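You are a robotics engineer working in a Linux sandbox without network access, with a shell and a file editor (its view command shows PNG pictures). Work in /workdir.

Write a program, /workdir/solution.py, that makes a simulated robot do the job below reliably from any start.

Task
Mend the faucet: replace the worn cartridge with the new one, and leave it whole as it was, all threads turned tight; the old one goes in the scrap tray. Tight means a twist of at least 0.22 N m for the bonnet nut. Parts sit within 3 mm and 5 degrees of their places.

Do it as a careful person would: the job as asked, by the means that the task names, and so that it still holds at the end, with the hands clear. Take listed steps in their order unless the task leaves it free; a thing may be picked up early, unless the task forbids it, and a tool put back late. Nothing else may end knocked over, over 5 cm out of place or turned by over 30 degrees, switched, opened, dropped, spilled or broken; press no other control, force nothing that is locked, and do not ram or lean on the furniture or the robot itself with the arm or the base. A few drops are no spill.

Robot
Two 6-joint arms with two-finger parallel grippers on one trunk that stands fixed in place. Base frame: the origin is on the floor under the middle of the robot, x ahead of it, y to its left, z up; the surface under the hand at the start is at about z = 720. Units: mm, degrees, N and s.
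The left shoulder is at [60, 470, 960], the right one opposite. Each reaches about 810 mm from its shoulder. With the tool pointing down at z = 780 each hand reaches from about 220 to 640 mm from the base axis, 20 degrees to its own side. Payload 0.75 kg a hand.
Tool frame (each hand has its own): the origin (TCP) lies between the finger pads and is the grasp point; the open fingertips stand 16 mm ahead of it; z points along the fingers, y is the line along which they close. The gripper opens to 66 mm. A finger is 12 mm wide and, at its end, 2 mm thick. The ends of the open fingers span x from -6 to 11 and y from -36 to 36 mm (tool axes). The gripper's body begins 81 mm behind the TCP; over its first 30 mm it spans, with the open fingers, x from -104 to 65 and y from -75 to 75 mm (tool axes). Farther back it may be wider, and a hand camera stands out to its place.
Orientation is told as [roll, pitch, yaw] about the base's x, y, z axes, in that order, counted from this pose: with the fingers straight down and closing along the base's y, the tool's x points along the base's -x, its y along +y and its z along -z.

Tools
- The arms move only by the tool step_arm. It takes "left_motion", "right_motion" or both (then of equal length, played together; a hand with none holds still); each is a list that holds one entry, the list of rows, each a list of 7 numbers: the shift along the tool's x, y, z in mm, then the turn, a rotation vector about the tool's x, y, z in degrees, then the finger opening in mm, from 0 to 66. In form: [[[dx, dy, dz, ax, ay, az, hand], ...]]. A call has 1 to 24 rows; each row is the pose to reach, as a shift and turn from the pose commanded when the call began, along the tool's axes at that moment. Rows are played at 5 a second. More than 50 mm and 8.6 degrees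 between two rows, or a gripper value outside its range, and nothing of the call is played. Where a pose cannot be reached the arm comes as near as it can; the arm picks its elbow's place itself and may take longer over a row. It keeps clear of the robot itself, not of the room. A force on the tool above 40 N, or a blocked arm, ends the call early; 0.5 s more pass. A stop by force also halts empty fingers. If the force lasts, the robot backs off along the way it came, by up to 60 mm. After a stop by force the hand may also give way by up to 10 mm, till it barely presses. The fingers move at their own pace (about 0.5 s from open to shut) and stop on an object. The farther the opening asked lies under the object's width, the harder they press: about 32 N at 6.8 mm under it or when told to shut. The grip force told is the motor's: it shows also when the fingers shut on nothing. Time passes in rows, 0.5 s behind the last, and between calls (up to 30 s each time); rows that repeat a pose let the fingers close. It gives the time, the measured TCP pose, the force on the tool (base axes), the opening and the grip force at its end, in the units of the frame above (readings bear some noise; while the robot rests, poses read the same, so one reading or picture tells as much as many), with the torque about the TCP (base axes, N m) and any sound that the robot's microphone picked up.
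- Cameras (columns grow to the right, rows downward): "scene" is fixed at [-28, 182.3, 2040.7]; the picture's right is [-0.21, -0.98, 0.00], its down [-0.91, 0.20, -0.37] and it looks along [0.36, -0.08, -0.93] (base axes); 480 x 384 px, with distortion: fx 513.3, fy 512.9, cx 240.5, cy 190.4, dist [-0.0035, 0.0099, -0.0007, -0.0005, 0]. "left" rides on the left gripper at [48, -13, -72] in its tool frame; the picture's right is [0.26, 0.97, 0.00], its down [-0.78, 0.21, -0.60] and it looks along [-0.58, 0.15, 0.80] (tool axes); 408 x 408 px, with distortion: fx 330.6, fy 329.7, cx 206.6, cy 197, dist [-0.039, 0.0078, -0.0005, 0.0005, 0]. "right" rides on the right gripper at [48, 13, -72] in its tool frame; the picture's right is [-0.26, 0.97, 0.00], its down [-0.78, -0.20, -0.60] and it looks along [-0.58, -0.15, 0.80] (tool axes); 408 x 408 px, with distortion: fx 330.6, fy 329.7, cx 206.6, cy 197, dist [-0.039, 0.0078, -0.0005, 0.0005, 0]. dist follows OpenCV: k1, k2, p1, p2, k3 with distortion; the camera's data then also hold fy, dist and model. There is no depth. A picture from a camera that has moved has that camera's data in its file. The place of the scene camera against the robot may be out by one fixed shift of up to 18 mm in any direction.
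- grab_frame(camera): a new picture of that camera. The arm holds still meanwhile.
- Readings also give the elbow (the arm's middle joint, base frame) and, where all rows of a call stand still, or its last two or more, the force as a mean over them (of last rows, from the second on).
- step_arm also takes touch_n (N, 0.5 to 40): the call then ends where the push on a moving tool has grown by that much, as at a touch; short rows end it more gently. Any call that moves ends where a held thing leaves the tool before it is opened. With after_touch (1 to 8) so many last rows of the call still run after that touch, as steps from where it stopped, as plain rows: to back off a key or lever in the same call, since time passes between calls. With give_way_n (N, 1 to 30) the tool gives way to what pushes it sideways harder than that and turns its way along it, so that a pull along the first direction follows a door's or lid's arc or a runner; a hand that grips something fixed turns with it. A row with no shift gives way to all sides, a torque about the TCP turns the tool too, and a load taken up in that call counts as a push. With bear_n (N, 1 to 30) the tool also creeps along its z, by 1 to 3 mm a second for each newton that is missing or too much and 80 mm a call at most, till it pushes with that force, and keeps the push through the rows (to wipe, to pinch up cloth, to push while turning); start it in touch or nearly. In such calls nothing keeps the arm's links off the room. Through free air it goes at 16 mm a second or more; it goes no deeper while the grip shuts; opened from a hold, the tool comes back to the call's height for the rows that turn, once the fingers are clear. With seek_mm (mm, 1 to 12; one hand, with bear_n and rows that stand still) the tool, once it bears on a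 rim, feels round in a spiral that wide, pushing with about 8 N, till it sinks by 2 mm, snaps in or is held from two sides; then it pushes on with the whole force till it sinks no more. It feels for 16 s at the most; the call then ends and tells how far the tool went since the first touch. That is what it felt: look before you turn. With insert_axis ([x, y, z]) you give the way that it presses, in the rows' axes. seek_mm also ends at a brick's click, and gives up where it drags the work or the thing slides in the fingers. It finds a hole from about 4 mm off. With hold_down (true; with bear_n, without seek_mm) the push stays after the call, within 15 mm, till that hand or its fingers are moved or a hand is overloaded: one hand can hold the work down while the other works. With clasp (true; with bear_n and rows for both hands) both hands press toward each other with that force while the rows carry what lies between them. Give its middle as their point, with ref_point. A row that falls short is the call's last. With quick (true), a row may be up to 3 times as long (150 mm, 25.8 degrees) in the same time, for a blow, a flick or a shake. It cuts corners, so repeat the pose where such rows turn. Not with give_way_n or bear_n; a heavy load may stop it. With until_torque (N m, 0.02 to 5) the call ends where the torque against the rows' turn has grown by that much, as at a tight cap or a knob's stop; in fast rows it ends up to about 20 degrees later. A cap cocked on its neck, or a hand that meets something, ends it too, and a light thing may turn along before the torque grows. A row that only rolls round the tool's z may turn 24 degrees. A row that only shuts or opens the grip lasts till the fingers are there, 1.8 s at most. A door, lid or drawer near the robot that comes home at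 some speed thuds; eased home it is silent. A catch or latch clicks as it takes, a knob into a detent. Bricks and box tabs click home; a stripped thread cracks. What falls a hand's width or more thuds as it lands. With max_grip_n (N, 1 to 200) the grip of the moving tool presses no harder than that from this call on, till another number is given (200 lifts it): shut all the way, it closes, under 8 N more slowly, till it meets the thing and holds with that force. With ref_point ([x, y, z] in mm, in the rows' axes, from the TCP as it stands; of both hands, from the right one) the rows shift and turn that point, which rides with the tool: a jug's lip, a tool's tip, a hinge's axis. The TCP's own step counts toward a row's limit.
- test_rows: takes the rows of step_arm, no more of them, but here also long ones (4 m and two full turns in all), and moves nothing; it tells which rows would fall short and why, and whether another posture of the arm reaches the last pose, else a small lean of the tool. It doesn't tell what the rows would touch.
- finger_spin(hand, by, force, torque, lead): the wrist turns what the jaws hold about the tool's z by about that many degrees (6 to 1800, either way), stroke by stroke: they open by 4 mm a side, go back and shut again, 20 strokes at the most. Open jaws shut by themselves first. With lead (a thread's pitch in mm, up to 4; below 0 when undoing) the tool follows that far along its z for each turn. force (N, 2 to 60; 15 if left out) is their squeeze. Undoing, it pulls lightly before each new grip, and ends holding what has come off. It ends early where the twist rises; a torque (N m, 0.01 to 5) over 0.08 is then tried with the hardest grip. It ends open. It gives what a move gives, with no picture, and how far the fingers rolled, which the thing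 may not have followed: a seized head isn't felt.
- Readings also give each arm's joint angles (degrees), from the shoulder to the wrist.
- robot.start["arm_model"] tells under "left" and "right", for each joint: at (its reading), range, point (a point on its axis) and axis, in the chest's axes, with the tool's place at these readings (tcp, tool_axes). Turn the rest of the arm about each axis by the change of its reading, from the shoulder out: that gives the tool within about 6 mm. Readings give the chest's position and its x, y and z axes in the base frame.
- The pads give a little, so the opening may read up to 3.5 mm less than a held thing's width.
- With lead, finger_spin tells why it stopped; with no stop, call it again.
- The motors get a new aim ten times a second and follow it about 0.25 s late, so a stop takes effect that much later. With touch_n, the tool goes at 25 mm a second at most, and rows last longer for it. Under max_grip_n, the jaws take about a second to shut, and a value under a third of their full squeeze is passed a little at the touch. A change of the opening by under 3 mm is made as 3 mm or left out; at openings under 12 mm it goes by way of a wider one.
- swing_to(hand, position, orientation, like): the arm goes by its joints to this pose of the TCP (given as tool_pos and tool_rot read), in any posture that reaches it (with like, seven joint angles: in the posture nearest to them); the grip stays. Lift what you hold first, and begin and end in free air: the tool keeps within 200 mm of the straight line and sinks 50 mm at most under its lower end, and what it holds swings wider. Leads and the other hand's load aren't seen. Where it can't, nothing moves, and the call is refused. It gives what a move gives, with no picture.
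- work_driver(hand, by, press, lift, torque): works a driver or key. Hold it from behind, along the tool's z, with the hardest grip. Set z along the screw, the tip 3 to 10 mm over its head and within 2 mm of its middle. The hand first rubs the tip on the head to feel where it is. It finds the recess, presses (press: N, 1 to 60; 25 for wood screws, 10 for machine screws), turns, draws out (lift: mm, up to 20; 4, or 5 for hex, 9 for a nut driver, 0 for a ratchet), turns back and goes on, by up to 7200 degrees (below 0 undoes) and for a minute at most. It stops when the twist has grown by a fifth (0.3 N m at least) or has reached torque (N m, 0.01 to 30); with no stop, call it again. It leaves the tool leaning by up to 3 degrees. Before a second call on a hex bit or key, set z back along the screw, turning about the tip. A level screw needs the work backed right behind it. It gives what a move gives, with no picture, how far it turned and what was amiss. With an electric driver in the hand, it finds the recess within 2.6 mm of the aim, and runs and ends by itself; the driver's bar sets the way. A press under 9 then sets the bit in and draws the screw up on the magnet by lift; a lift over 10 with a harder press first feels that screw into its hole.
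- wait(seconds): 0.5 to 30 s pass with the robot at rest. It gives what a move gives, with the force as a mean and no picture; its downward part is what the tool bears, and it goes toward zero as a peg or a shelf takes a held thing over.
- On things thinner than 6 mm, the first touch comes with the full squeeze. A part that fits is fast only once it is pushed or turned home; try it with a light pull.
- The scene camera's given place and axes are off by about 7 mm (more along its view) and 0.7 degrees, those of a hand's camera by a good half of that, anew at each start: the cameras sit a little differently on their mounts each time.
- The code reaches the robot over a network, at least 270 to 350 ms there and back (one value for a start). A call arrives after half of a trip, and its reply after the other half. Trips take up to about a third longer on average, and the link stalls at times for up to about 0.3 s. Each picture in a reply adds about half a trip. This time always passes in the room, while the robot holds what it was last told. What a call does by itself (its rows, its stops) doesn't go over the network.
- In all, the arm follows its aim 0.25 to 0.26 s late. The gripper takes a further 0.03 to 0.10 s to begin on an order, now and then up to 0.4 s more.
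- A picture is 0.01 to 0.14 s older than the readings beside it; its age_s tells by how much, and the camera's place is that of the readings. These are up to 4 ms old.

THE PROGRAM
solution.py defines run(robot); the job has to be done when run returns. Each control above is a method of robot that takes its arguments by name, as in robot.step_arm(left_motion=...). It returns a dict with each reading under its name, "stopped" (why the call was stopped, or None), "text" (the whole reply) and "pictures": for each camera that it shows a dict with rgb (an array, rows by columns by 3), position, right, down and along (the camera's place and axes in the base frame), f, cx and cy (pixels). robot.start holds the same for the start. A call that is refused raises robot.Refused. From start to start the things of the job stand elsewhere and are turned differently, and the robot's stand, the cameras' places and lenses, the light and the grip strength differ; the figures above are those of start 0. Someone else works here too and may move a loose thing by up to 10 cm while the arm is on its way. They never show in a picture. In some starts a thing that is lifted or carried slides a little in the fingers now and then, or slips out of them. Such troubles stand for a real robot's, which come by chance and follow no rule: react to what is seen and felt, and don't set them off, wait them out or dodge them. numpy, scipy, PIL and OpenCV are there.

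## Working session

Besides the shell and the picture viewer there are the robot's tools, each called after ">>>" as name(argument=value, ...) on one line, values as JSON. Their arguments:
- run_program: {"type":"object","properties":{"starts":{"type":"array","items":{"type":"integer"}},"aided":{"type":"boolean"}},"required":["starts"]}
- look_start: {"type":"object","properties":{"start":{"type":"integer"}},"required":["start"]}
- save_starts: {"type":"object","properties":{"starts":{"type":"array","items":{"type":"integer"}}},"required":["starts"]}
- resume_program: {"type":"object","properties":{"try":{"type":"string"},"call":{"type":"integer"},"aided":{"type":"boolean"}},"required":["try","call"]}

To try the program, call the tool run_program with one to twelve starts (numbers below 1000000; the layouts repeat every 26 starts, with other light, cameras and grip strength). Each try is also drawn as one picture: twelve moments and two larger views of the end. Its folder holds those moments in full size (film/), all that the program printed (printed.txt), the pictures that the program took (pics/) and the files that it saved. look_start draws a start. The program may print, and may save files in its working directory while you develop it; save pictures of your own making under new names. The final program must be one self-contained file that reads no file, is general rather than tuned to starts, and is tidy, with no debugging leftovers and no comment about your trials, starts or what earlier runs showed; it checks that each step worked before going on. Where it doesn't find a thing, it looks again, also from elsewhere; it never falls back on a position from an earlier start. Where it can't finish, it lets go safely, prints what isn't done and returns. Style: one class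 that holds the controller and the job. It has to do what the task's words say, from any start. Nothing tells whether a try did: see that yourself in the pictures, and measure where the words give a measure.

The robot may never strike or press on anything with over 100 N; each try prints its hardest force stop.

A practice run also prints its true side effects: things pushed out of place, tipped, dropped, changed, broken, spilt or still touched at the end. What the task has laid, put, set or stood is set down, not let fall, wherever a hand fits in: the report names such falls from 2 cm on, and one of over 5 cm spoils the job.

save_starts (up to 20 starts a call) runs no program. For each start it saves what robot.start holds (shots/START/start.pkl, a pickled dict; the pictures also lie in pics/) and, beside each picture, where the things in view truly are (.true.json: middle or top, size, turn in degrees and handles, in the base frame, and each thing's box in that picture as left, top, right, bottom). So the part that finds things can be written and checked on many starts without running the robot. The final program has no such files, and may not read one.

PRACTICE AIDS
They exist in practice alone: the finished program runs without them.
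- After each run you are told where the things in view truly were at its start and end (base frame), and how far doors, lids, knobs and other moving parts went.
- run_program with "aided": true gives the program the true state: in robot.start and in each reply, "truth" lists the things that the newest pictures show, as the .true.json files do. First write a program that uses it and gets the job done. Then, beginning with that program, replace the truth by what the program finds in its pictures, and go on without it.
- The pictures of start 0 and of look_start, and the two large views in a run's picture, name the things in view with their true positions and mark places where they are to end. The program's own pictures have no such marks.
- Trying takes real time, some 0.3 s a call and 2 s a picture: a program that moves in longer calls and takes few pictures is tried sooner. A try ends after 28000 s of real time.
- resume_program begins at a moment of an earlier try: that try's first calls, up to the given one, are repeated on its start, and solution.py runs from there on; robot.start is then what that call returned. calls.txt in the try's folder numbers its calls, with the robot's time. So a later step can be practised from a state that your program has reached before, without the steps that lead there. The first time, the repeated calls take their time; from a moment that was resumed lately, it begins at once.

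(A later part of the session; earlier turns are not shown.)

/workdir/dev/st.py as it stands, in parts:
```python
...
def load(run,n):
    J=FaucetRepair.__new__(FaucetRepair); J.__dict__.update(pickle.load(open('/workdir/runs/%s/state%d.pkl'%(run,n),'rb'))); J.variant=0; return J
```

```bash
cd /workdir; cat src/p3.py
```

```text
class FaucetRepair:
    """Drives the two arms, keeps track of where the things are, and does the job."""

    def __init__(self, robot):
        self.robot = robot
        self.arms = [make_arm(robot.start, hand) for hand in HANDS]
        self.main = self.arms[0]
        self.places = dict(table=pose(TABLE * UP), trunk=ALONE)
        self.fitted = ["worn", "nut", "dome", "lever"]
        self.lost = {}
        self.first_scene = None
        self.snaps = 0
        self.variant = 0

    # ------------------------------------------------------------ motors

    def read(self, arm, reply):
        arm.q = fused(arm, np.array(reply[arm.hand + "_joint angles"], float)[JOINTS], read_tool(reply, arm.hand))
        arm.width = reply[arm.hand + "_width"]
        arm.push, arm.twist = reply[arm.hand + "_ft_force"][2], reply[arm.hand + "_moment"][2]

    def send(self, arm, rows, **options):
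        """Play rows of steps from the present aim. Tells whether they ran to their end."""
        motion = [[[*map(float, row), float(arm.opening)] for row in rows]]
        reply = self.robot.step_arm(**{arm.hand + "_motion": motion}, **options)
        self.read(arm, reply)
        self.snaps += "heard: snap" in reply["text"]
        whole = not reply["stopped"] and "out of reach" not in reply["text"]
        arm.aim = nudged(arm.aim, rows[-1]) if whole else read_tool(reply, arm.hand)
        arm.anchored &= whole
        if arm.held and arm.width < 0.45 * arm.gripped:
            self.lose(arm)
        return whole

    def lose(self, arm):
        name, arm.held = arm.held, None
        if name not in self.fitted:
            self.mislay(name, true_tool(arm))
        raise RuntimeError("the %s has slipped out of the fingers" % NAMES[name])

    def mislay(self, name, last):
        """Note that a part has to be searched for, and where it was last."""
        self.lost[name] = last[:3, 3]
        self.places.pop(name, None)
        if name in self.fitted:
            self.fitted.remove(name)

    def aim_at(self, arm, path):
        """Give the motors these joint angles to aim at, one a row, with more rows where a step is too long."""
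        aims = [arm.aim]
        for q in path:
            last = aims[-1]
            step = between(last, chain(arm, q)[0])
            count = int(max(norm(step[:3]) / 48, norm(step[3:]) / 8.4)) + 1
            aims += [nudged(last, step * k / count) for k in range(1, count + 1)]
        return all(self.send(arm, [between(arm.aim, aim) for aim in aims[k:k + 24]]) for k in range(1, len(aims), 24))

    def anchor(self, arm):
        """Make sure of what the motors aim at, which is unknown at first and after a stop."""
        if not arm.anchored:
            arm.trim = np.zeros(6)
            q = arm.q + slack(arm, arm.q, 0)
            aim = chain(arm, q)[0]
            turn = Rotation.from_matrix((aim @ FINGERS_DOWN)[:3, :3]).as_euler("xyz", degrees=True)
            reply = self.robot.swing_to(hand=arm.hand, position=aim[:3, 3].tolist(), orientation=turn.tolist(),
                                        like=np.insert(q, 2, 0).tolist())
            self.read(arm, reply)
            arm.aim, arm.anchored = aim, True

    def relax(self, arm):
        """Take all push or pull off the tool. The robot may have eased it off unasked, so the aim is set anew."""
        arm.anchored = False
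        self.anchor(arm)

    def follow(self, arm, path):
        """Move the joints along a path, leading each by its slack, and tell whether they come to rest at its end."""
        self.anchor(arm)
        sense, aims = np.zeros(6), []
        for before, q in zip([arm.q] + path, path):
            sense = np.clip(sense + (q - before) / 0.04, -1, 1)
            aims.append(q + slack(arm, q, sense))
        self.aim_at(arm, aims + aims[-1:] * 2 + [path[-1] + slack(arm, path[-1], 0)])
        gap = gap_to(true_tool(arm), true_tool(arm, path[-1]))
        arm.anchored &= norm(gap[:3]) < 20 and norm(gap[3:]) < 3.5
        return arm.anchored

    def settle(self, arm, tool, within):
        """Nudge the joints in free air till the tool is about that near to a pose, by the wrist if that will do."""
        weights = np.array([1, 1, 0.5, 1, 1, 1]) / within
        for _ in range(6):
            if abs(gap_to(true_tool(arm), tool) * weights).max() < 1:
                return
            for still in ([0, 1, 2], [1, 2], [2], []):
                damping = np.where(np.isin(range(6), still), 1e3, 0.1)
                target = chain(arm, arm.q)[0] @ inverse(true_tool(arm)) @ tool
                goal = arm.q + joint_step(arm, arm.q, target, weights * (2, 2, 1, 1, 1, 1), damping)
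                if abs(gap_to(true_tool(arm, goal), tool) * weights).max() < 0.7:
                    break
            moved = abs(goal - arm.q) > 0.04
            self.follow(arm, [goal])
            arm.trim += 0.5 * moved * np.clip(goal - arm.q, -0.5, 0.5)

    def glide(self, arm, tool):
        """Move the tool along a straight line to a pose."""
        start = true_tool(arm)
        step = between(start, tool)
        path = [arm.q]
        for t in eased(int(max(norm(step[:3]) / 12, norm(step[3:]) / 4)) + 2):
            path.append(joints_for(arm, nudged(start, step * t), path[-1]))
            if path[-1] is None:
                raise RuntimeError("a straight move runs out of reach")
        return self.follow(arm, path[1:])

    def bear(self, arm, tool, most):
        """Work straight down to a pose, pushing harder while something resists. Gives the way that is left."""
        force, stalls, left, snaps = 0.0, 0, true_tool(arm)[2, 3] - tool[2, 3], self.snaps
        for _ in range(60):
            q = joints_for(arm, raised(tool, max(left - 4, 0)), arm.q)
            if q is None or left < 1 or stalls > 1 + most / 12 or self.snaps > snaps:
                break
            aim, full = leading(arm, q, force)
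            if not self.aim_at(arm, [aim] * 2):
                force = most = 0.85 * force
            before, left = left, true_tool(arm)[2, 3] - tool[2, 3]
            if before - left > 0.9:
                stalls = 0
            elif force >= most or not full or arm.push > 33:
                stalls += 1
            else:
                force = min(most, force + 1.5 + force / 5)
        self.relax(arm)
        return left

    def draw(self, arm, height, hauls):
        """Pull straight up by a height, setting the hand upright between hauls. Tells whether it gets there."""
        start = true_tool(arm)
        for _ in range(hauls):
            gap, going = np.zeros(6), True
            while going and gap[2] < height and norm(gap[3:5]) < 2.4:
                going = self.send(arm, [between(arm.aim, raised(arm.aim, way)) for way in (2.5, 5)])
                going &= arm.aim[2, 3] - chain(arm, arm.q)[0][2, 3] < 72
                gap = gap_to(start, true_tool(arm))
            self.relax(arm)
            if gap[2] >= height:
                return True
            self.glide(arm, raised(start, gap[2]))
        return False

    def roll(self, arm, angle, rate, **options):
        """Turn the tool about its own axis, clockwise from above, by so many degrees a row."""
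        count = int(abs(angle) / rate) + 1
        return self.send(arm, [(0, 0, 0, 0, 0, angle * k / count) for k in range(1, count + 1)], **options)

    def set_jaws(self, arm, opening, **options):
        arm.opening = opening
        self.send(arm, [np.zeros(6)] * 2, **options)

    def grip(self, arm, name, tool, width):
        """Shut the jaws on a part, from about the planned pose of the tool, and make sure that they have it."""
        self.set_jaws(arm, 0)
        if not -4.5 < arm.width - width < 2.5:
            raise RuntimeError("the fingers have missed the " + NAMES[name])
        arm.held, arm.hold, arm.gripped = name, inverse(true_tool(arm)) @ self.places[name], arm.width
        arm.hold[1, 3] = (inverse(tool) @ self.places[name])[1, 3]

    def let_go(self, arm):
        if arm.held and arm.held not in self.fitted:
            self.places[arm.held] = settled(arm.held, true_tool(arm) @ arm.hold)
        arm.held = None
        self.set_jaws(arm, OPEN)

    # ------------------------------------------------------------ keeping clear

    def partner(self, arm):
        return self.arms[arm is self.arms[0]]

    def solids(self, *but):
        """(shape, pose) of the things that stand about."""
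        gone = but + tuple(arm.held for arm in self.arms)
        solids = [(SHAPES[name], place) for name, place in self.places.items() if name not in gone]
        return solids + [(PERCH, self.places["faucet"])] if self.lost and "faucet" not in but else solids

    def clear(self, arm, path, margins, load=None, but=(), opening=None):
        """Whether the arm keeps these margins to all things at these joint angles. load: (part, its pose in the tool)."""
        load = load or (arm.held and (arm.held, arm.hold))
        extra = hand_points(arm.hand, opening or arm.width)
        if load:
            extra = np.vstack([extra, body_of(*load)[::3]])
        points = np.array([arm_points(arm, q, extra) for q in path])
        skin = -np.reshape(margins, (-1, 1))
        return not any(inside(shape, carry(inverse(place), points), skin - shape.get("berth", 0)).any()
                       for shape, place in self.solids(*but))

    def route(self, arm, goal):
        """The lowest way for the joints to the goal that clears all things, as its corners."""
        near = norm(gap_to(true_tool(arm), true_tool(arm, goal))[:2]) < 40
        heights = [0] * int(near) + [TABLE + height for height in (*range(130, 270, 14), 290, 330, 370, 410)]
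        for margin, back, height in itertools.product((22, 12, 4, -3), ((0, 0), (110, 0), (0, 110)), heights):
            first, last = (backed_joints(arm, q, way) for q, way in zip((arm.q, goal), back))
            if first is None or last is None:
                continue
            corners = [arm.q, first, lifted_joints(arm, first, height), lifted_joints(arm, last, height), last, goal]
            if any(q is None for q in corners):
                continue
            path = [q for a, b in zip(corners, corners[1:]) for leg in paced(arm, a, b, 0.5) for q in leg]
            spots = np.array([true_tool(arm, q)[:3, 3] for q in path])
            gaps = [spots - end for end in (spots[0], spots[-1])]
            margins = np.min([np.minimum(0.4 * abs(gap[:, 2]), 6) + 0.3 * norm(gap[:, :2], 1) for gap in gaps], 0)
            if spots[:, 2].min() > min(spots[0, 2], spots[-1, 2]) - 8 and self.clear(arm, path, margins.clip(0, margin)):
                return corners
        raise RuntimeError("there is no clear way for the %s arm" % arm.hand)

    def travel(self, arm, goal):
        """Take the arm to these joint angles, over whatever stands in the way, with an idle other one drawn back."""
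        if not self.partner(arm).held and not np.allclose(goal, self.berth(arm)):
            self.park(self.partner(arm))
        for pace in (1, 0.5, 0.3):
            self.anchor(arm)
            arm.trim = np.zeros(6)
            corners = self.route(arm, goal)
            legs = [leg for a, b in zip(corners, corners[1:]) if a is not b for leg in paced(arm, a, b, pace)]
            if all(self.follow(arm, leg) for leg in legs):
                return
        raise RuntimeError("the %s arm is stopped on its way" % arm.hand)

    def berth(self, arm):
        """The joints that draw an arm back in front of its shoulder, out of the way and out of the picture."""
        return joints_for(arm, upright(arm.shoulder + (200, 0.05 * arm.shoulder[1], 100)) @ FINGERS_DOWN)

    def park(self, arm):
        if abs(self.berth(arm) - arm.q).max() > 8:
            self.travel(arm, self.berth(arm))

    # ------------------------------------------------------------ seeing

    def scene(self):
        picture = self.robot.grab_frame(camera="scene")["pictures"]["scene"]
        return make_view(picture, camera_pose(picture))

    def look(self, arm, fingers=False):
        """A view from a hand's camera. It can also serve to measure where the camera sits on the hand."""
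        picture = self.robot.grab_frame(camera=arm.hand)["pictures"][arm.hand]
        arm.q = fused(arm, arm.q, camera_pose(picture) @ inverse(arm.mount))
        tool = true_tool(arm)
        view = make_view(picture, tool @ nudged(arm.mount, arm.error[12:]))
        if fingers:
            fit = locate(view, [(finger_shape(arm.width), np.eye(4))], tool, np.array([4, 4, 5, .4, .4, .4]), 28, 40)
            if fit["support"] > 0.5:
                tool = fit["pose"]
                arm.sightings.append(sighting(view, fit, None))
        mask_fingers(view, tool, arm.width)
        return view

    def face(self, arm, point, distance, side, lean=0):
        """Bring a hand's camera to where it sees a point from a distance and a side. Tells whether it can."""
        line = np.array([0.31, -0.31, 0.9] if arm.held else [0, -0.25, 0.97])
        tool = upright(point, bearing(point - arm.shoulder) + side) @ FINGERS_DOWN @ pose(-carry(arm.mount, line * distance))
        for angle in range(lean, 61, 5):
            q = joints_for(arm, tipped(arm, tool, point, angle))
            if q is not None and self.clear(arm, [q], 25):
                with suppress(RuntimeError):
                    self.travel(arm, q)
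                    return True
                break
        return False
```

```bash
cd /workdir; cat src/p4.py
```

```text
    def seat(self, name):
        return raised(self.places["faucet"], PARTS[name]["seat"])

    def put_faucet(self, place):
        self.places["faucet"] = place
        self.places.update({name: self.seat(name) for name in self.fitted})

    def calibrate(self, arm, free=False):
        """Find the arm's errors from all its sightings. The faucet's place is found with them if it is free."""
        def faucet(values):
            return self.places["faucet"] @ upright((*values[:2], RIM), values[2])

        def misfit(values):
            error = values[:18]
            mount = nudged(arm.mount, error[12:])
            parts = [error / ARM_ERROR, values[18:] / (40 if free else 0.01)]
            for q, seen, weight in arm.sightings:
                wanted = ALONE if q is None else inverse(true_tool(arm, q, error)) @ faucet(values[18:])
                off = weight @ between(mount @ seen, wanted)
                parts.append(off / (1 + off @ off / 400) ** 0.25)
            return np.concatenate(parts)

        values = least_squares(misfit, np.r_[arm.error, 0, 0, 0], x_scale=np.r_[ARM_ERROR, 3, 3, 1]).x
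        arm.error = values[:18]
        if free:
            self.put_faucet(raised(faucet(values[18:]), -RIM))

    def sight_faucet(self, arm, view):
        """Find the faucet in a view by the lever's dots and its outline, and note it for the arm's calibration."""
        group = [(SHAPES["faucet"], pose(-RIM * UP))]
        group += [(SHAPES[name], pose((PARTS[name]["seat"] - RIM) * UP)) for name in self.fitted if name != "nut"]
        blockers = [(SHAPES["nut"], self.seat("nut"))] if self.fitted[-1:] == ["nut"] else []
        known = sum(q is not None for q, _, _ in arm.sightings)
        guesses = [raised(self.places["faucet"], RIM)] if known else []
        if "lever" in self.fitted:
            top = PARTS["lever"]["seat"]
            guesses += [raised(lever, RIM - top) for lever in lever_dots(view, TABLE + top + 28.8)[:2]]
        for guess in guesses:
            spread = np.array([8, 8, 8, 3.5, 3.5, 4])
            fit = locate(view, group, guess, spread / (1 + known), 16, 400 // (1 + known), blockers)
            if fit["support"] > 0.45 and fit["shown"] > 0.4:
                fit = refine(view, group, fit["pose"], fit["pose"], 3 * spread, blockers)
                arm.sightings.append(sighting(view, fit, arm.q))
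                return fit["pose"]
        return None

    def learn_arm(self, arm, views):
        """Look at the faucet from several sides to learn how the arm and its camera are truly built."""
        seen = 0
        for view in views:
            if self.face(arm, self.places["faucet"][:3, 3] + RIM * UP, *view):
                if self.sight_faucet(arm, self.look(arm, fingers=True)) is not None:
                    self.calibrate(arm, arm is self.main)
                    seen += 1
        if seen < 2 or all(q is not None for q, _, _ in arm.sightings):
            raise RuntimeError("the %s hand's camera does not see enough of the faucet" % arm.hand)

    def find_faucet(self, scene):
        """Look from high up where the scene suggests the faucet, till a hand's camera sees it."""
        guesses = [place for _, place in faucet_guesses(scene)
                   if min(norm((place[:3, 3] - arm.shoulder)[:2]) for arm in self.arms) < REACH + 40]
        for place, (distance, side) in itertools.product(guesses, ((280, 0), (300, 60), (300, -60))):
            self.put_faucet(place)
            self.main = arm = min(self.arms, key=lambda arm: norm(place[:3, 3] - arm.shoulder))
            if self.face(arm, place[:3, 3] + RIM * UP, distance, side):
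                rim = self.sight_faucet(arm, self.look(arm, fingers=True))
                if rim is not None:
                    self.put_faucet(upright((*rim[:2, 3], TABLE), yaw_of(rim)))
                    self.calibrate(arm, True)
                    return
        raise RuntimeError("the faucet is not to be seen")

    def survey(self):
        """Find the things, and calibrate both arms on the faucet."""
        for arm in self.arms:
            arm.sightings, arm.error = [], np.zeros(18)
            self.park(arm)
        self.first_scene = scene = self.scene()
        self.find_faucet(scene)
        score, leaflet = leaflet_guess(scene, self.places["faucet"])
        if score > 0.4:
            self.places["leaflet"] = leaflet
        self.places.update(tray=tray_guess(scene)[1], new=tinted_spots(scene, "blue", TABLE + 25)[0][1])
        self.learn_arm(self.main, ((220, 80), (220, -80), (260, 0, 20), (190, 0)))
        self.learn_arm(self.partner(self.main), ((260, 0, 20), (220, 70, 20), (220, -70, 20), (200, 0, 20)))
        return True

    def blockers(self, *but):
        """The faucet and the parts on it, which may hide things."""
        return [(SHAPES[name], self.places[name]) for name in ["faucet", *self.fitted] if name not in but]

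    def scan(self, arm, name):
        """A view for finding a loose thing: the edges of the other things and what the hand holds are left out."""
        view = self.look(arm)
        mask_edges(view, self.blockers())
        for solid in self.solids(name, "faucet", "table", "trunk", "leaflet", *self.fitted):
            mask_edges(view, [solid])
        if arm.held:
            mask(view, project(view, body_of(arm.held, true_tool(arm) @ arm.hold)))
        return view

    def sight(self, arm, name):
        """Look for a loose thing from where the arm is, and note its place. Tells whether it is seen."""
        view, expected, blockers = self.scan(arm, name), self.places[name], self.blockers()
        if sample(view["free"], project(view, body_of(name, expected))).mean() < 0.1:
            return False
        standing, turn = tilt_of(expected) < 20 and expected[2, 3] < TABLE + 22, PARTS[name]["vague"] if name in PARTS else 5
        if standing and tilt_of(expected) < 1:
            expected = upright((*expected[:2, 3], TABLE), yaw_of(expected))
        spread = (6, 6, 1.5, 0.5, 0.5, turn) if expected[2, 3] == TABLE else (4, 4, 4, 3, 3, turn)
        fit = find_part(view, name, expected, spread, 20, blockers)
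        if standing and (fit is None or fit["support"] < 0.6):
            fits = [find_part(view, name, guess, (6, 6, 1.5, 0.5, 0.5, turn), 12, blockers)
                    for guess in standing_guesses(view, name, expected[:2, 3], blockers)]
            fit = max(filter(None, fits + [fit]), key=lambda fit: fit["support"], default=None)
        if fit:
            self.places[name] = settled(name, fit["pose"])
        return fit is not None

    def find(self, arm, name):
        """Look for a loose thing from where the arm is, then from higher up and from other sides."""
        if self.sight(arm, name):
            return
        for distance, side in ((300, 0), (340, 80), (340, -80)):
            if self.face(arm, self.places[name][:3, 3], distance, side) and self.sight(arm, name):
                return
        if name in PARTS:
            self.mislay(name, self.places[name])
        raise RuntimeError("the %s is not to be seen" % NAMES[name])

    def identify(self, name, spot, turn):
        """Look at a spot from two sides for a part that lies there any way up. Gives (score, pose)."""
        arm, perched = min(self.arms, key=lambda arm: norm(spot - arm.shoulder)), spot[2] > TABLE + SLAB
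        by_slab = (abs(carry(inverse(self.places["faucet"]), spot)[:2]) < (95, 120)).all()
        levels = [] if perched else [TABLE, TABLE + SLAB][:1 + by_slab]
        views, fits, blockers = [], [(0, None)], self.blockers()
        for distance, side in ((230, 0), (210, 80), (210, -80), (200, 150), (310, 30), (310, -60), (310, 110)):
            if not self.face(arm, spot + 15 * UP, distance, side + turn):
                continue
            views.insert(0, self.scan(arm, name))
            families = perched_poses(name, self.seat(name)) if perched else [
                family for level in levels for family in lying_poses(name, (*spot[:2], level))]
            guesses = likeliest(views[0], name, families, blockers) + [place for score, place in fits[:3] if score]
            fits = [borne_out(views, name, guess, levels, blockers) for guess in guesses]
            fits = sorted([fit for fit in fits if not self.taken(middle_of(name, fit[1]))] + [(0, None)], key=lambda fit: -fit[0])
            if len(views) == 2 or fits[0][0] < 0.35:
                break
            spot = np.r_[middle_of(name, fits[0][1])[:2], spot[2]]
        return fits[0][0] * (0.6 + 0.2 * len(views)), fits[0][1]

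    def taken(self, point, within=25):
        """Whether another loose part is known to be about a point."""
        return any(norm(point - middle_of(name, place)) < within
                   for name, place in self.places.items() if name in PARTS and name not in self.fitted)

    def seek(self, name):
        """Search for a lost part where the scene has changed, on the faucet, and round where it was. Tells whether it is found."""
        for arm in self.arms:
            self.park(arm)
        last, top = np.r_[self.lost[name][:2], TABLE], self.places["faucet"][:3, 3] + RIM * UP
        spots = sorted(changed_spots(self.scene(), self.first_scene) + [top],
                       key=lambda spot: norm((spot - last)[:2]) + 400 * self.taken(spot, 50))
        spots += [last + (x, y, 0) for x, y in itertools.product((0, -80, 80), repeat=2)]
        best = (0, None)
        for turn in (40 * self.variant, 40 * self.variant - 50):
            for spot in spots:
                best = max(best, self.identify(name, spot, turn), key=lambda fit: fit[0])
                if best[0] > 0.56:
                    break
            if best[0] > 0.47:
                break
        del self.lost[name]
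        if best[0] < 0.42:
            return False
        self.places[name] = place = settled(name, best[1])
        if tilt_of(place) < 1 and norm((place - self.seat(name))[:2, 3]) < 5:
            self.fitted.append(name)
        for other in [other for other in self.places if other in NAMES and other not in [name, *self.fitted]]:
            if norm((self.places[other] - place)[:3, 3]) < 170:
                self.find(min(self.arms, key=lambda arm: norm(place[:3, 3] - arm.shoulder)), other)
        return True

    def check_hold(self, arm):
        """See how the held part lies in the fingers, since it may have slid in them."""
        view, group = self.look(arm), [(SHAPES[arm.held], arm.hold)]
        tool = true_tool(arm)
        fits = []
        for slide, spread in itertools.product((0, 9, 18), ((2, 0.8, 4, 1.5, 4, 2), (5, 1, 6, 3, 14, 5))):
            fits.append(locate(view, group, raised(tool, -slide), np.array(spread), 20, 80))
            if fits[-1]["support"] > 0.55 and fits[-1]["shown"] > 0.3:
                break
        fit = max(fits, key=lambda fit: fit["support"] * (fit["shown"] > 0.3))
        if fit["support"] < 0.42 or fit["shown"] <= 0.3:
            raise RuntimeError("the %s is not seen in the fingers" % NAMES[arm.held])
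        arm.hold = inverse(tool) @ fit["pose"] @ arm.hold

    def gauge(self, view, name):
        """Note how far a view shows a part of the faucet to stand above its seat, and give that height."""
        seat = upright(self.seat(name)[:3, 3], yaw_of(self.places[name]))
        spread = np.array([0.6, 0.6, 8, 1, 1, PARTS[name]["vague"] if name in ROUND else 2])
        fits = [locate(view, [(SHAPES[name], ALONE)], raised(seat, height), spread, 12, 24, self.blockers(name))
                for height in np.arange(0, PARTS[name]["entry"] + 1, 10)]
        fit = max(fits, key=lambda fit: fit["support"] - 0.1 * norm((fit["pose"] - seat)[:2, 3]))
        if fit["support"] < 0.45:
            if self.variant:
                self.mislay(name, seat)
            raise RuntimeError("the %s is not seen on the faucet" % NAMES[name])
        height = fit["pose"][2, 3] - seat[2, 3]
        self.places[name] = raised(seat, height if height > 3 else 0)
        return height

    # ------------------------------------------------------------ planning

    def stance(self, arm, name, place, hold, loaded, margin=7, opening=OPEN):
        """The joints for hovering over a part's place, or None if the hand can't get down there with this hold."""
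        tool, on_faucet = place @ inverse(hold), place[2, 3] > TABLE + 80 and tilt_of(place) < 45
        path = [joints_for(arm, tool)]
        for height in (10, 30, 50):
            path.append(None if path[-1] is None else joints_for(arm, raised(tool, height), path[-1]))
        if path[-1] is None or not over_floor(arm.hand, tool, opening, min(body_of(name, place)[:, 2].min(), TABLE + 5)):
            return None
        but = (name, "faucet", *self.fitted) if on_faucet else (name, "table")
        if not self.clear(arm, path, margin, (name, hold) if loaded else None, but, opening):
            return None
        if on_faucet:
            return joints_for(arm, raised(tool, headroom(name)), path[-1])
        return path[-1]

    def free_spots(self, name, room):
        """Spots on the table near the faucet that have this much room all round."""
        spots = carry(self.places["faucet"], [(x, y, 0) for x in range(-175, 176, 25) for y in range(-425, 426, 25)])
        for shape, place in self.solids(name, "table"):
            columns = carry(inverse(place), spots[:, None] + np.outer((10, 40, 80, 160, 240), UP))
            spots = spots[~inside(shape, columns, -room).any(1)]
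        return spots

    def resting_spots(self, arm, name):
        """Where an arm may lay a part aside, the handiest spot first, sparing those that both arms reach."""
        spots = self.free_spots(name, 55)
        out = [norm((spots - each.shoulder)[:, :2], 1) for each in sorted(self.arms, key=lambda each: each is not arm)]
        cost = 0.5 * norm(spots - self.places["faucet"][:3, 3], 1) + 2 * abs(out[0] - 400).clip(90) + 3 * (720 - out[1]).clip(0)
        cost += 2 * (330 - spots[:, 0]).clip(0)
        for room in (70, 85, 100, 115):
            cost += 30 * ~(spots[:, None] == self.free_spots(name, room)).all(2).any(1)
        return spots[np.argsort(cost)]

    def goals(self, arm, name, goal, hold):
        """The poses at which a part would be where it should, the best first."""
        turns = (0, 30, -30, 60, -60, 90, -90, 120, -120, 150, -150, 180)
        if goal == "faucet":
            return [self.seat(name) @ pose(turn=(yaw_of(FINGERS_DOWN @ hold) + 180 + turn) * UP) for turn in turns
                    ] if name in ROUND else [self.seat(name)]
        if goal == "tray":
            spots = carry(self.places["tray"], [(x, y, 4) for y in (0, -12, 12) for x in (0, -26, 26)])
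        elif goal in ("table", "aside"):
            spots = self.resting_spots(arm, name)
        elif name in ROUND:
            spots = np.array([(*goal[:2], TABLE)])
        else:
            return [upright((*goal[:2], TABLE), goal[2] + turn) for turn in (0, 8, -8)]
        held, rests = FINGERS_DOWN @ hold, [ALONE]
        if goal in ("aside", "tray"):
            rests = [resting(name, attitude(name, held) + share * held[2, :3]) for share in (0, 0.7)]
        return [upright(spot, bearing(spot - arm.shoulder) + yaw_of(held @ inverse(rest)) + turn) @ rest
                for rest in rests if tilt_of(rest @ inverse(held)) < 66 for spot in spots[:40] for turn in turns]

    def landing(self, arm, name, goal, hold):
        """(pose, joints for hovering) at which an arm can put a part held like this, or None."""
        for place in self.goals(arm, name, goal, hold):
            hover = self.stance(arm, name, place, hold, True)
            if hover is not None:
                return place, hover
        return None

    def meeting(self, giver, name, hold):
        """How the other hand can take a part the right way up out of a hold, or None.

        Gives the joints of the giver, those of the taker just short of the part, and the taker's grasp.
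        """
        taker = self.partner(giver)
        choices = [(grasp, width) for grasp, width in grasps(name, UPRIGHT, False, self.variant)
                   if over_floor(taker.hand, grasp, OPEN, 0)]
        theirs = hand_sweep(giver.hand, inverse(hold), 10)
        rooms = [cdist(theirs, hand_sweep(taker.hand, grasp, width)).min() for grasp, width in choices]
        choices = [choice for room, choice in sorted(zip(rooms, choices), key=lambda item: -min(item[0], 20)) if room > 12]
        toward = (taker.shoulder - giver.shoulder) / norm(taker.shoulder - giver.shoulder)
        spots = itertools.product((160, 220, 280, 340), (400, 340, 460), (0, -100, 100))
        for (z, x, y), (grasp, width) in itertools.product(spots, choices[:4]):
            facing = tipping((inverse(hold) - grasp)[:3, 2], toward)
            places = [pose((x, y, TABLE + z), roll * toward) @ facing for roll in range(0, 360, 30)]
            for place in sorted(places, key=lambda place: round((place @ grasp)[2, 2], 1))[:8]:
                giving, taking = joints_for(giver, place @ inverse(hold)), joints_for(taker, place @ grasp)
                if giving is None or taking is None:
                    continue
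                clear_of, short_of = (joints_for(arm, true_tool(arm, q) @ pose(-way * UP), q)
                                      for arm, q, way in ((giver, giving, 75), (taker, taking, 60)))
                if (clear_of is not None and short_of is not None and self.clear(giver, [giving, clear_of], 28, (name, hold), [name])
                        and self.clear(taker, [taking, short_of], 28, but=[name])):
                    return giving, short_of, grasp, width
        return None

    def direct_way(self, name, start, goal, margin=7, only=None):
        """How one arm, or only a given one, takes a part from a pose to a goal, or None.

        The goal may also be the other "hand", a spot "aside" as the part lies, or (x, y, yaw) on the table.
        """
        up = attitude(name, start)
        if name in ROUND and abs(start[2, 2]) > 0.999:
            start = upright(start[:3, 3], yaw_of(self.places["faucet"])) @ tipping(up, UP)
        exact = goal == "faucet" or (name in self.fitted and start[2, 3] > TABLE + 80)
        arms = [only or self.main] if exact or only else sorted(self.arms, key=lambda arm: norm(start[:3, 3] - arm.shoulder))
        for (grasp, width), arm in itertools.product(grasps(name, up, exact, self.variant), arms):
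            hold, opening = inverse(grasp), OPEN if up == UPRIGHT else min(OPEN, width + 16)
            hover = self.stance(arm, name, start, hold, False, margin, opening)
            if hover is not None and (self.meeting(arm, name, hold) if goal == "hand" else self.landing(arm, name, goal, hold)):
                return SimpleNamespace(arm=arm, tool=start @ grasp, width=width, opening=opening, hover=hover, goal=goal)
        return None

    def way_by_table(self, name, start, goal, margin, only=None):
        """How to take a part to a spot on the table from which it can be taken on to its goal, or None."""
        spots = self.free_spots(name, 48) if self.direct_way(name, start, "table", margin) else np.zeros((0, 3))
        shared = np.max([norm(spots - arm.shoulder, 1) for arm in self.arms], 0) + 2 * (290 - spots[:, 0]).clip(0)
        for spot, yaw in itertools.product(spots[np.argsort(shared)][:30], [0] if name in ROUND else range(0, 360, 45)):
            if self.direct_way(name, upright(spot, yaw), goal, only=only):
                if way := self.direct_way(name, start, (*spot[:2], yaw), margin):
                    return way
        return None

    def ways(self, name, goal, margin):
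        """The moves that take a part toward its goal, the best first. One that has fallen over is first stood up."""
        start = self.places[name]
        if tilt_of(start) < 1:
            for step, only in ((goal, None), ("table", self.main)):
                yield self.direct_way(name, start, step, margin, only)
                yield self.way_by_table(name, start, step, margin, only)
        else:
            for step in ["tray"] * (goal == "tray") + ["table", "hand", "aside"]:
                yield self.direct_way(name, start, step, margin)

    def plan(self, name, goal):
        for margin in (7, 2, -2):
            for way in filter(None, self.ways(name, goal, margin)):
                return way
        raise RuntimeError("neither arm can bring the %s to the %s" % (NAMES[name], goal))
```

```bash
cd /workdir; cat src/p5.py; cat dev/x4.py; cat dev/st.py
```

```text
    # ------------------------------------------------------------ handling

    def resight(self, arm, name):
        """Add a look at the faucet from where the arm is to its calibration, and see how its top part sits."""
        view = self.look(arm, fingers=True)
        if self.gauge(view, name) < 3 and self.sight_faucet(arm, view) is not None:
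            self.calibrate(arm, arm is self.main)

    def reach(self, arm, tool, back):
        """Bring the hand straight to a pose from a side."""
        for stop, within in ((pose(22 * back) @ tool, 2), (tool, 1)):
            self.glide(arm, stop)
            self.settle(arm, stop, within)

    def rise(self, arm, height):
        """Take the hand straight up, as far as the arm's length and the spout allow."""
        for way in range(height, 0, -5):
            tool = raised(true_tool(arm), way)
            q = joints_for(arm, tool, arm.q)
            if q is not None and (tool[2, 3] - way > TABLE + RIM or self.clear(arm, [q], 4, but=[*PARTS, "tray"])):
                self.glide(arm, tool)
                return

    def approach(self, name, goal):
        """Hover over a part with the arm and turn of the hand that suit its goal, wherever it is by now."""
        for _ in range(6):
            way = self.plan(name, goal)
            self.travel(way.arm, way.hover)
            expected = self.places[name]
            if name in self.fitted:
                self.resight(way.arm, name)
            else:
                self.find(way.arm, name)
            seen = turned_like(name, self.places[name], expected)
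            if norm(between(expected, seen)) < 6 and abs(way.arm.q - way.hover).max() < 3:
                way.tool = seen @ inverse(expected) @ way.tool
                return way
        raise RuntimeError("the %s does not stay where it is seen" % NAMES[name])

    def pick(self, name, goal):
        """Take a part off the faucet or the table. Gives the arm and where it is to put the part."""
        way = self.approach(name, goal)
        arm, tool, height = way.arm, way.tool, self.places[name][2, 3]
        arm.opening = way.opening
        back = UP - tool[2, 1] * tool[:3, 1]
        self.reach(arm, tool, back / norm(back))
        if name == "nut" and name in self.fitted:
            self.unscrew(arm, tool)
        else:
            self.grip(arm, name, tool, way.width)
        if name in self.fitted:
            off = raised(tool, self.seat(name)[2, 3] - height + PARTS[name]["entry"] + 4)
            if not self.draw(arm, off[2, 3] - true_tool(arm)[2, 3], 1 if name == "nut" else 6):
                raise RuntimeError("the %s does not come off" % NAMES[name])
            self.fitted.remove(name)
            self.glide(arm, raised(off, headroom(name) - PARTS[name]["entry"] - 4))
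        else:
            self.rise(arm, 60 if height > TABLE + 80 else 30)
        before = arm.hold
        self.check_hold(arm)
        sunk = (true_tool(arm) @ (before - arm.hold))[2, 3]
        if sunk > 4:
            self.rise(arm, int(sunk) + 4)
        return arm, way.goal

    def hand_over(self, giver):
        """Pass the held part to the other hand, which takes it the right way up. Gives that arm."""
        name, taker = giver.held, self.partner(giver)
        meeting = self.meeting(giver, name, giver.hold)
        if meeting is None:
            raise RuntimeError("the other hand can't take the %s as it is held" % NAMES[name])
        giving, taking, grasp, width = meeting
        self.travel(giver, giving)
        self.check_hold(giver)
        self.travel(taker, taking)
        expected = true_tool(giver) @ giver.hold
        fit = find_part(self.look(taker), name, expected, (5, 5, 5, 3, 3, PARTS[name]["vague"]), 35, ())
        if fit is None:
            raise RuntimeError("the %s is not seen in the other hand" % NAMES[name])
        self.places[name], tool = fit["pose"], turned_like(name, fit["pose"], expected) @ grasp
        try:
            self.reach(taker, tool, -tool[:3, 2])
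            self.grip(taker, name, tool, width)
        finally:
            idle = giver if taker.held else taker
            self.let_go(idle)
            self.glide(idle, true_tool(idle) @ pose(-70 * UP))
        return taker

    def hover_for(self, arm, goal):
        """Carry the held part to above its goal and check the hold. Gives the pose that the part is to have."""
        for _ in range(3):
            landing = self.landing(arm, arm.held, goal, arm.hold)
            if landing is None:
                raise RuntimeError("the %s can't be put in place as it is held" % NAMES[arm.held])
            hold = arm.hold
            self.travel(arm, landing[1])
            self.check_hold(arm)
            if norm(between(hold, arm.hold)) < 6:
                break
        return landing[0]

    def set_down(self, arm, place, doubt=8):
        """Lower the held part, the last bit by feel, till it rests at a place; let go and draw back."""
        tool = place @ inverse(arm.hold)
        self.glide(arm, raised(tool, doubt))
        self.bear(arm, raised(tool, -20), 3)
        self.let_go(arm)
        self.rise(arm, 50)

    def put(self, arm, goal):
        """Set the held part down on the table or in the tray, and see that it is there."""
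        name, place = arm.held, self.hover_for(arm, goal)
        if goal == "tray":
            self.find(arm, "tray")
            place = self.hover_for(arm, goal)
        self.set_down(arm, place)
        self.find(arm, name)

    def enter(self, arm, place):
        """Feel for the opening with light pecks, each a little to another side. Gives the tool's pose at the seat."""
        entry = PARTS[arm.held]["entry"]
        for ring, angle in [(0, 0)] + [(ring, angle) for ring in (1.2, 2.4) for angle in (0, 120, 240, 60, 180, 300)]:
            tool = pose(carry(upright((0, 0, 0), angle), (ring, 0, 0))) @ place @ inverse(arm.hold)
            self.glide(arm, raised(tool, entry + 5))
            self.settle(arm, raised(tool, entry + 5), 0.6)
            if self.bear(arm, raised(tool, entry - 8), 4) < 3.5:
                return tool
            self.glide(arm, raised(tool, entry + 8))
            self.check_hold(arm)
        raise RuntimeError("the %s does not find its way in" % NAMES[arm.held])

    def press_home(self, arm, name):
        """Press on a part of the faucet with the fingertips."""
        height, opening = PARTS[name]["top"]
        tool = upright(self.seat(name)[:3, 3] + (height + 16) * UP, yaw_of(true_tool(arm) @ FINGERS_DOWN)) @ FINGERS_DOWN
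        over = raised(tool, self.places[name][2, 3] - self.seat(name)[2, 3] + 7)
        self.glide(arm, raised(over, 12))
        self.set_jaws(arm, opening)
        self.glide(arm, over)
        self.settle(arm, over, 0.8)
        self.bear(arm, raised(tool, -5), 30)
        self.rise(arm, 25)
        self.set_jaws(arm, OPEN)

    def fit(self, arm):
        """Put the held part on its seat in the faucet, and see that it sits there."""
        name, snaps, place = arm.held, self.snaps, self.hover_for(arm, "faucet")
        tool = self.enter(arm, place)
        self.fitted.append(name)
        self.places[name] = place
        self.bear(arm, raised(tool, -3 if name == "new" else -8), 3 if name == "nut" else 24)
        self.let_go(arm)
        if name == "nut":
            self.tighten(arm, upright(place[:3, 3] + NUT_GRIP, yaw_of(tool @ FINGERS_DOWN)) @ FINGERS_DOWN)
        self.rise(arm, 45)
        for presses in range(3):
            if presses:
                self.press_home(arm, name)
            if self.gauge(self.look(arm), name) < 2.5 and (presses or self.snaps > snaps or name not in SNAPPING):
                return
            if name == "nut":
                break
        raise RuntimeError("the %s does not go home" % NAMES[name])

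    # ------------------------------------------------------------ the nut

    def sweep(self, arm, tool):
        """How far the hand can roll from a pose round the nut, back and clockwise."""
        q, ends = joints_for(arm, tool, arm.q), []
        for way in (-1, 1):
            angle, step = 0, np.eye(6)[5] * np.sign(arm.axes[5] @ arm.home[:3, 2])
            while abs((q + step * (angle + 10 * way))[5]) < 160 and self.clear(
                    arm, [q + step * (angle + 10 * way)], 10, but=("faucet", *self.fitted)):
                angle += 10 * way
            ends.append(angle)
        return ends

    def regrip(self, arm, tool, angle):
        """Let go of the nut, roll the open hand to an angle, and take the nut again."""
        if arm.held:
            self.let_go(arm)
        rolled = tool @ pose(turn=angle * UP)
        q = joints_for(arm, tool, arm.q if abs(between(true_tool(arm), tool)[5]) < 90 else None)
        self.roll(arm, (q[5] - arm.q[5]) * np.sign(arm.axes[5] @ arm.home[:3, 2]) + angle, 20)
        self.settle(arm, rolled, 1)
        self.grip(arm, "nut", rolled, NUT_WIDTH)

    def unscrew(self, arm, tool):
        """Turn the nut back stroke by stroke till it is off its thread; end holding it."""
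        tool = raised(tool, 1)
        back, forth = self.sweep(arm, tool)
        for _ in range(0, 1260, min(forth - back, 330)):
            self.regrip(arm, tool, forth)
            self.roll(arm, -min(forth - back, 330), 14)
        self.regrip(arm, tool, 0)

    def nip_up(self, arm):
        """Turn the nut on by small steps while it resists. Tells whether it is tight by then."""
        readings = []
        for _ in range(16):
            self.roll(arm, 1.5, 2)
            readings.append(arm.twist)
            if min(readings[-2:]) > TIGHT or (len(readings) > 3 and max(readings[-3:]) < 0.17):
                break
        return min(readings[-2:]) > TIGHT

    def tighten(self, arm, tool):
        """Turn the nut down stroke by stroke till it is tight."""
        tool = raised(tool, 1)
        back, forth = self.sweep(arm, tool)
        turned = 0
        while turned < 2200:
            self.regrip(arm, tool, back)
            start = arm.q[5]
            while (stroke := min(forth - back - 15 - abs(arm.q[5] - start), 70)) > 10 and turned < 2200:
                before = arm.q[5]
                free = self.roll(arm, stroke, 7 if turned < 700 else 3, until_torque=0.14) and arm.twist < 0.2
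                if not free and self.nip_up(arm):
                    self.let_go(arm)
                    return
                turned += max(abs(arm.q[5] - before), 20)
        raise RuntimeError("the bonnet nut does not come tight")

    # ------------------------------------------------------------ the job

    def free_hands(self):
        """After a mishap: set down what a hand still carries, open the hands and draw them back."""
        for arm in self.arms:
            if arm.held and arm.held not in self.fitted:
                self.rise(arm, 25)
                with suppress(RuntimeError):
                    self.check_hold(arm)
                landings = (self.landing(arm, arm.held, goal, arm.hold) for goal in ("table", "aside"))
                place, hover = next(filter(None, landings), (None, None))
                if place is None:
                    raise RuntimeError("there is no place to set the %s down" % NAMES[arm.held])
                self.travel(arm, hover)
                self.set_down(arm, place, 28)
            elif true_tool(arm)[2, 3] < TABLE + 220 or arm.opening < OPEN:
                self.let_go(arm)
                self.rise(arm, 45)

    def laid(self, name, goal):
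        """Whether a part lies in the tray, or stands on the table, as the goal asks."""
        place = self.places[name]
        in_tray = (abs(middle_of(name, inverse(self.places["tray"]) @ place) - 25 * UP) < (52, 37, 25)).all()
        standing = tilt_of(place) < 1 and place[2, 3] < TABLE + 22
        return goal == ("tray" if in_tray else "table" if standing else None)

    def bring(self, name, goal):
        """Move a part toward its goal. Tells whether it is there, and not just on the table for a new grip."""
        if self.laid(name, goal):
            return True
        try:
            arm, step = self.pick(name, goal)
        except RuntimeError:
            if name in self.places and name not in self.fitted + [arm.held for arm in self.arms]:
                self.mislay(name, self.places[name])
            raise
        if step == "faucet":
            self.fit(arm)
        elif step == "hand":
            self.put(self.hand_over(arm), "table")
        else:
            self.put(arm, step)
        return step == "faucet" or self.laid(name, goal)

    def persist(self, step, *arguments):
        """Repeat a step till it tells that it is done. After a mishap the hands are freed, then the grip is varied."""
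        mishaps, upset = 0, False
        for _ in range(10):
            self.variant = max(0, mishaps - 1)
            try:
                if upset:
                    self.free_hands()
                upset = False
                if not all(self.seek(name) for name in list(self.lost)):
                    return False
                if step(*arguments):
                    return True
            except Exception as mishap:
                print("Mishap:", mishap)
                mishaps, upset = mishaps + 1, True
        return False

    def withdraw(self):
        self.free_hands()
        for arm in self.arms:
            self.park(arm)
        return True

    def work(self):
        steps = list(STEPS)
        if self.persist(self.survey):
            while steps and self.persist(self.bring, *steps[0]):
                steps.pop(0)
        for name, goal in steps:
            print("Not done: the %s is not brought to the %s." % (NAMES[name], goal))
        if not self.persist(self.withdraw):
            print("Not done: the hands are not clear.")
        elif not steps:
            print("The faucet is mended, and the worn cartridge is in the scrap tray.")


def run(robot):
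    FaucetRepair(robot).work()
exec(open('/workdir/dev/hy.py').read())
def run(robot):
    import builtins
    out=open('trace.txt','w'); P=builtins.print
    def pr(*a,**k):
        k.pop('file',None); P(*a,file=out,flush=True,**k); s=str(a[0]) if a else ''
        if s.startswith(('Mishap','Not done','The faucet','JUMP','Trace')): P('[%d]'%globals().get('SPY',SimpleNamespace(n=0)).n,*[str(x)[:150] for x in a])
    globals()['print']=pr
    J,r,resumed=begin(robot); globals()['SPY']=r; r.arms=J.arms
    trace(J,r,'bear draw grip check_hold sight gauge plan enter sweep nip_up press_home free_hands identify seek hand_over'.split()); record(J,r)
    persist=J.persist; bring=J.bring; J.done=getattr(J,'done',0); skip=[J.done]
    def b(*a):
        save(J,r,a)
        try: return bring(*a)
        except (RuntimeError,robot.Refused): raise
        except Exception: pr('Trace',traceback.format_exc()[-150:]); P(traceback.format_exc(),file=out); raise
    def p(step,*a):
        if resumed and step==J.survey: return True
        if a and skip[0]: skip[0]-=1; return True
        o=persist(step,*a); J.done+=bool(a); return o
    J.persist=p; J.bring=b
    J.work()
    pickle.dump(r.log,open('log.pkl','wb')); pickle.dump(r.views,open('views.pkl','wb'))
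from ds import *
def load(run,n):
    J=FaucetRepair.__new__(FaucetRepair); J.__dict__.update(pickle.load(open('/workdir/runs/%s/state%d.pkl'%(run,n),'rb'))); J.variant=0; return J
```

```bash
cd /workdir/dev; cat ds.py | head -60; cat hy.py; ls; export PYTHONPATH=.:$PYTHONPATH; python - <<'E'
import pickle
T=pickle.load(open('tray.pkl','rb'))
print(len(T),type(T[0]), [type(x) for x in T[0]])
for x in T[0]:
    if isinstance(x,dict): print(x.keys())
E
```

```text
import sys; sys.path[:0]=['/workdir/dev']
from prog import *; import pickle,glob,time
from vz import sheet,loadpics
np.set_printoptions(precision=2,suppress=True,linewidth=220,floatmode='fixed',sign=' ')
def data(s):
    run=glob.glob(f'/workdir/runs/0{18 if s<4 else 19 if s<15 else 20}_start{s}')[0]
    st,views,truth,arms,places=pickle.load(open(run+'/log.pkl','rb'))
    c=[c for c in loadpics(run,'scene') if not c['name'].startswith('000')][0]
    t=truth['lever']; yaw=t['yaw']-90; F=np.array(t['centre'][:2])-30.5*np.array([np.cos(np.radians(yaw)),np.sin(np.radians(yaw))])
    return SimpleNamespace(st=st,views=views,truth=truth,arms=arms,places=places,scene=c,faucet=upright((*F,720),yaw))
def overlay(im,view,group,place,col=(0,255,0),s=1):
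    p,_=seen_edges(view,group,place,()); 
    for u in project(view,carry(place,p)): cv2.circle(im,tuple(np.int32(((u+.5)*s-.5)*16)),8,col,-1,cv2.LINE_AA,4)
def views(run):
    V=pickle.load(open(run+'/views.pkl','rb')); P=[c for c in loadpics(run) if not c['name'].endswith('scene')]
    for v in V:
        c=min(P,key=lambda c:norm(np.array(c['position'])-v['pic']['position'])+abs(c.get('age_s',0)-v['pic'].get('age_s',0))); v['rgb']=c['rgb']; v['run']=run.split('/')[-1]
    return V
def remake(v):
    w=make_view(dict(v['pic'],rgb=v['rgb']),v['camera']); mask_fingers(w,v['tool'],v['width']); return w
exec(open('/workdir/dev/hx.py').read())
import os,copy,traceback
def trace(J,r,names,verbose=()):
    def wrap(k):
        f=getattr(J,k)
        def g(*a,**kw):
            n0=r.n; t0=time.process_time(); arm=next((x for x in a if isinstance(x,SimpleNamespace)),None)
            try: o=f(*a,**kw)
            except RuntimeError as e:
                print('%4d-%d %s RAISES %s'%(n0,r.n,k,e)); raise
            s=''
            if k=='bear': s='most %.0f left %.1f'%(a[2],o)+' off %s'%gap_to(a[1],true_tool(arm))
            if k=='settle': s='off %s'%gap_to(a[1],true_tool(arm))
            if k in('grip',): s='w %.1f hold %s'%(arm.width,between(FINGERS_DOWN,arm.hold))
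            if k=='check_hold': s='w %.1f hold %s'%(arm.width,between(FINGERS_DOWN,arm.hold))+cmp(r,arm.held,true_tool(arm)@arm.hold)
            if k=='sight': s='%s %s'%(a[1],o)+cmp(r,a[1],J.places[a[1]])
            if k=='calibrate': s='%s n=%d F %s %.1f'%(arm.error,len(arm.sightings),J.places['faucet'][:2,3],yaw_of(J.places['faucet']))
            if k=='sight_faucet': s='none' if o is None else str(gap_to(raised(J.places['faucet'],RIM),o))
            if k=='roll': s='%.0f %s q6 %.1f twist %.2f'%(a[1],o,arm.q[5],arm.twist)
            if k=='plan': s='%s %s tool %s tilt %.0f -> %s'%(a,o.arm.hand,o.tool[:3,3],tilt_of(o.tool@FINGERS_DOWN),o.goal if isinstance(o.goal,str) else np.array(o.goal))
            if k=='nip_up': s='%s twist %.2f'%(o,arm.twist)
            if k in('sweep',): s=str(o)
            if k=='gauge': s='%s %.1f'%(a[1],o)+cmp(r,a[1],J.places[a[1]])
            if k=='draw': s='%.0f %s'%(a[1],o)
            if k=='identify': s='%s at %s score %.2f'%(a[0],a[1],o[0])+(cmp(r,a[0],o[1],5) if o[1] is not None else '')
            if k=='seek': s='%s %s %s'%(a[0],o,J.fitted)
            if k=='travel': s=str(true_tool(arm)[:3,3])
            print('%4d-%d t%.0f %s %s %s'%(n0,r.n,r.t,k,arm.hand[0] if arm else '',s))
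            return o
        setattr(J,k,g)
    for k in names: wrap(k)
MID=dict(lever=(30.5,0,19),dome=(0,0,16),nut=(0,0,11.2),worn=(1.45,0,38.3),new=(1.45,0,38.3),tray=(0,0,14))
def cmp(r,name,place,age=0):
    t=r.truth.get(name)
    if not t or r.when.get(name)<r.n-age: return ''
    return ' | est-true %s yaw %.0f/%.0f tilt %.0f/%.0f'%(carry(place,MID[name])-t['centre'],yaw_of(place),wrapped(t['yaw']-90),tilt_of(place),t['tilt'])
def save(J,r,tag):
    d={k:v for k,v in J.__dict__.items() if k!='robot' and not callable(v)}
    pickle.dump(d,open('state%d.pkl'%r.n,'wb')); print('=== state',r.n,tag)
def begin(robot):
    if len(robot.start.get('pictures',{}))==3:
        r=Spy(robot); return FaucetRepair(r),r,False
    tr,n=open('/workdir/dev/resume.txt').read().split()
    r=Spy(robot,int(n)); J=FaucetRepair.__new__(FaucetRepair); J.__dict__.update(pickle.load(open('/workdir/runs/%s/state%s.pkl'%(tr,n),'rb'))); J.robot=r; J.variant=0
    return J,r,True
def shot(J,r,name):
    J.look(J.main); t=r.truth.get(name); print('   TRUTH',name,t and (t['centre'],t['yaw'],t['tilt'],t['foot_top_z']),r.when.get(name)==r.n)

def record(J,r):
    J_look=J.look; r.views=[]
    def look(arm,fingers=False):
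        v=J_look(arm,fingers); import inspect
        pic={k:x for k,x in r.last['pictures'][arm.hand].items() if k!='rgb'}
        r.views.append(dict(n=r.n,pic=pic,camera=v['camera'],tool=true_tool(arm),width=arm.width,hand=arm.hand,held=arm.held,hold=arm.hold,places=dict(J.places),fitted=list(J.fitted),
            caller=[f.function for f in inspect.stack(0)[1:6] if f.function!='g'],truth={k:t for k,t in r.truth.items() if r.when[k]==r.n}))
        return v
    J.look=look
__pycache__
a1.py
a10.py
a11.py
a12.py
a13.py
a14.py
a2.py
a3.py
a4.py
a5.py
a6.py
a7.py
a8.py
a9.py
ba.py
ba4.pkl
build.py
c4.py
d1.py
d10.py
d11.py
d12.py
d2.py
d3.py
d4.py
d5.py
d6.py
d7.py
d8.py
d9.py
ds.py
e1.py
e10.py
e11.py
e12.py
e2.py
e3.py
e4.py
e5.py
e6.py
e7.py
e8.py
e9.py
ed.py
ef.py
g1.npy
g1.py
g2.py
hx.py
hy.py
kin.py
lg.py
lib0.py
lost.pkl
prog.py
resume.txt
s.png
s1.png
scenes.pkl
sh.py
sl.py
sm.py
st.py
sv.py
t1.py
t2.py
t3.py
t4.py
t5.py
t6.py
t7.py
t8.py
tp.py
tray.pkl
valid_v1.py
valid_v2.py
vw.py
vz.py
x1.py
x2.py
x3.py
x4.py
x5.py
x6.py
x7.py
26 <class 'dict'> [<class 'str'>, <class 'str'>, <class 'str'>, <class 'str'>, <class 'str'>, <class 'str'>, <class 'str'>, <class 'str'>, <class 'str'>, <class 'str'>, <class 'str'>, <class 'str'>, <class 'str'>, <class 'str'>]
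```

```bash
cd /workdir/runs; for s in 42 49 51; do echo == $s; ls 038_start$s | head -20; ls 038_start$s/pics | wc -l; head -c 1500 038_start$s/printed.txt; done
```

```text
== 42
calls.txt
film
film.png
pics
printed.txt
solution.py
254
Mishap: the lever has slipped out of the fingers
Mishap: neither arm can bring the lever to the table
Mishap: neither arm can bring the lever to the table
Mishap: neither arm can bring the lever to the table
Mishap: neither arm can bring the lever to the table
Mishap: it found no way there; nothing moved
Mishap: neither arm can bring the lever to the table
Mishap: neither arm can bring the lever to the table
Mishap: there is no clear way for the left arm
Mishap: there is no clear way for the left arm
Not done: the lever is not brought to the table.
Not done: the dome is not brought to the table.
Not done: the bonnet nut is not brought to the table.
Not done: the worn cartridge is not brought to the tray.
Not done: the new cartridge is not brought to the faucet.
Not done: the bonnet nut is not brought to the faucet.
Not done: the dome is not brought to the faucet.
Not done: the lever is not brought to the faucet.
Mishap: there is no clear way for the left arm
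== 49
calls.txt
film
film.png
pics
printed.txt
solution.py
200
Mishap: the scrap tray is not to be seen
Mishap: the scrap tray is not to be seen
Mishap: the scrap tray is not to be seen
Mishap: the scrap tray is not to be seen
Mishap: the scrap tray is not to be seen
Mishap: the scrap tray is not to be seen
Mishap: the scrap tray is not to be seen
Mishap: the scrap tray is not to be seen
Mishap: the scrap tray is not to be seen
Not done: the worn cartridge is not brought to the tray.
Not done: the new cartridge is not brought to the faucet.
Not done: the bonnet nut is not brought to the faucet.
Not done: the dome is not brought to the faucet.
Not done: the lever is not brought to the faucet.
== 51
calls.txt
film
film.png
pics
printed.txt
solution.py
114
Mishap: the lever has slipped out of the fingers
The faucet is mended, and the worn cartridge is in the scrap tray.
```

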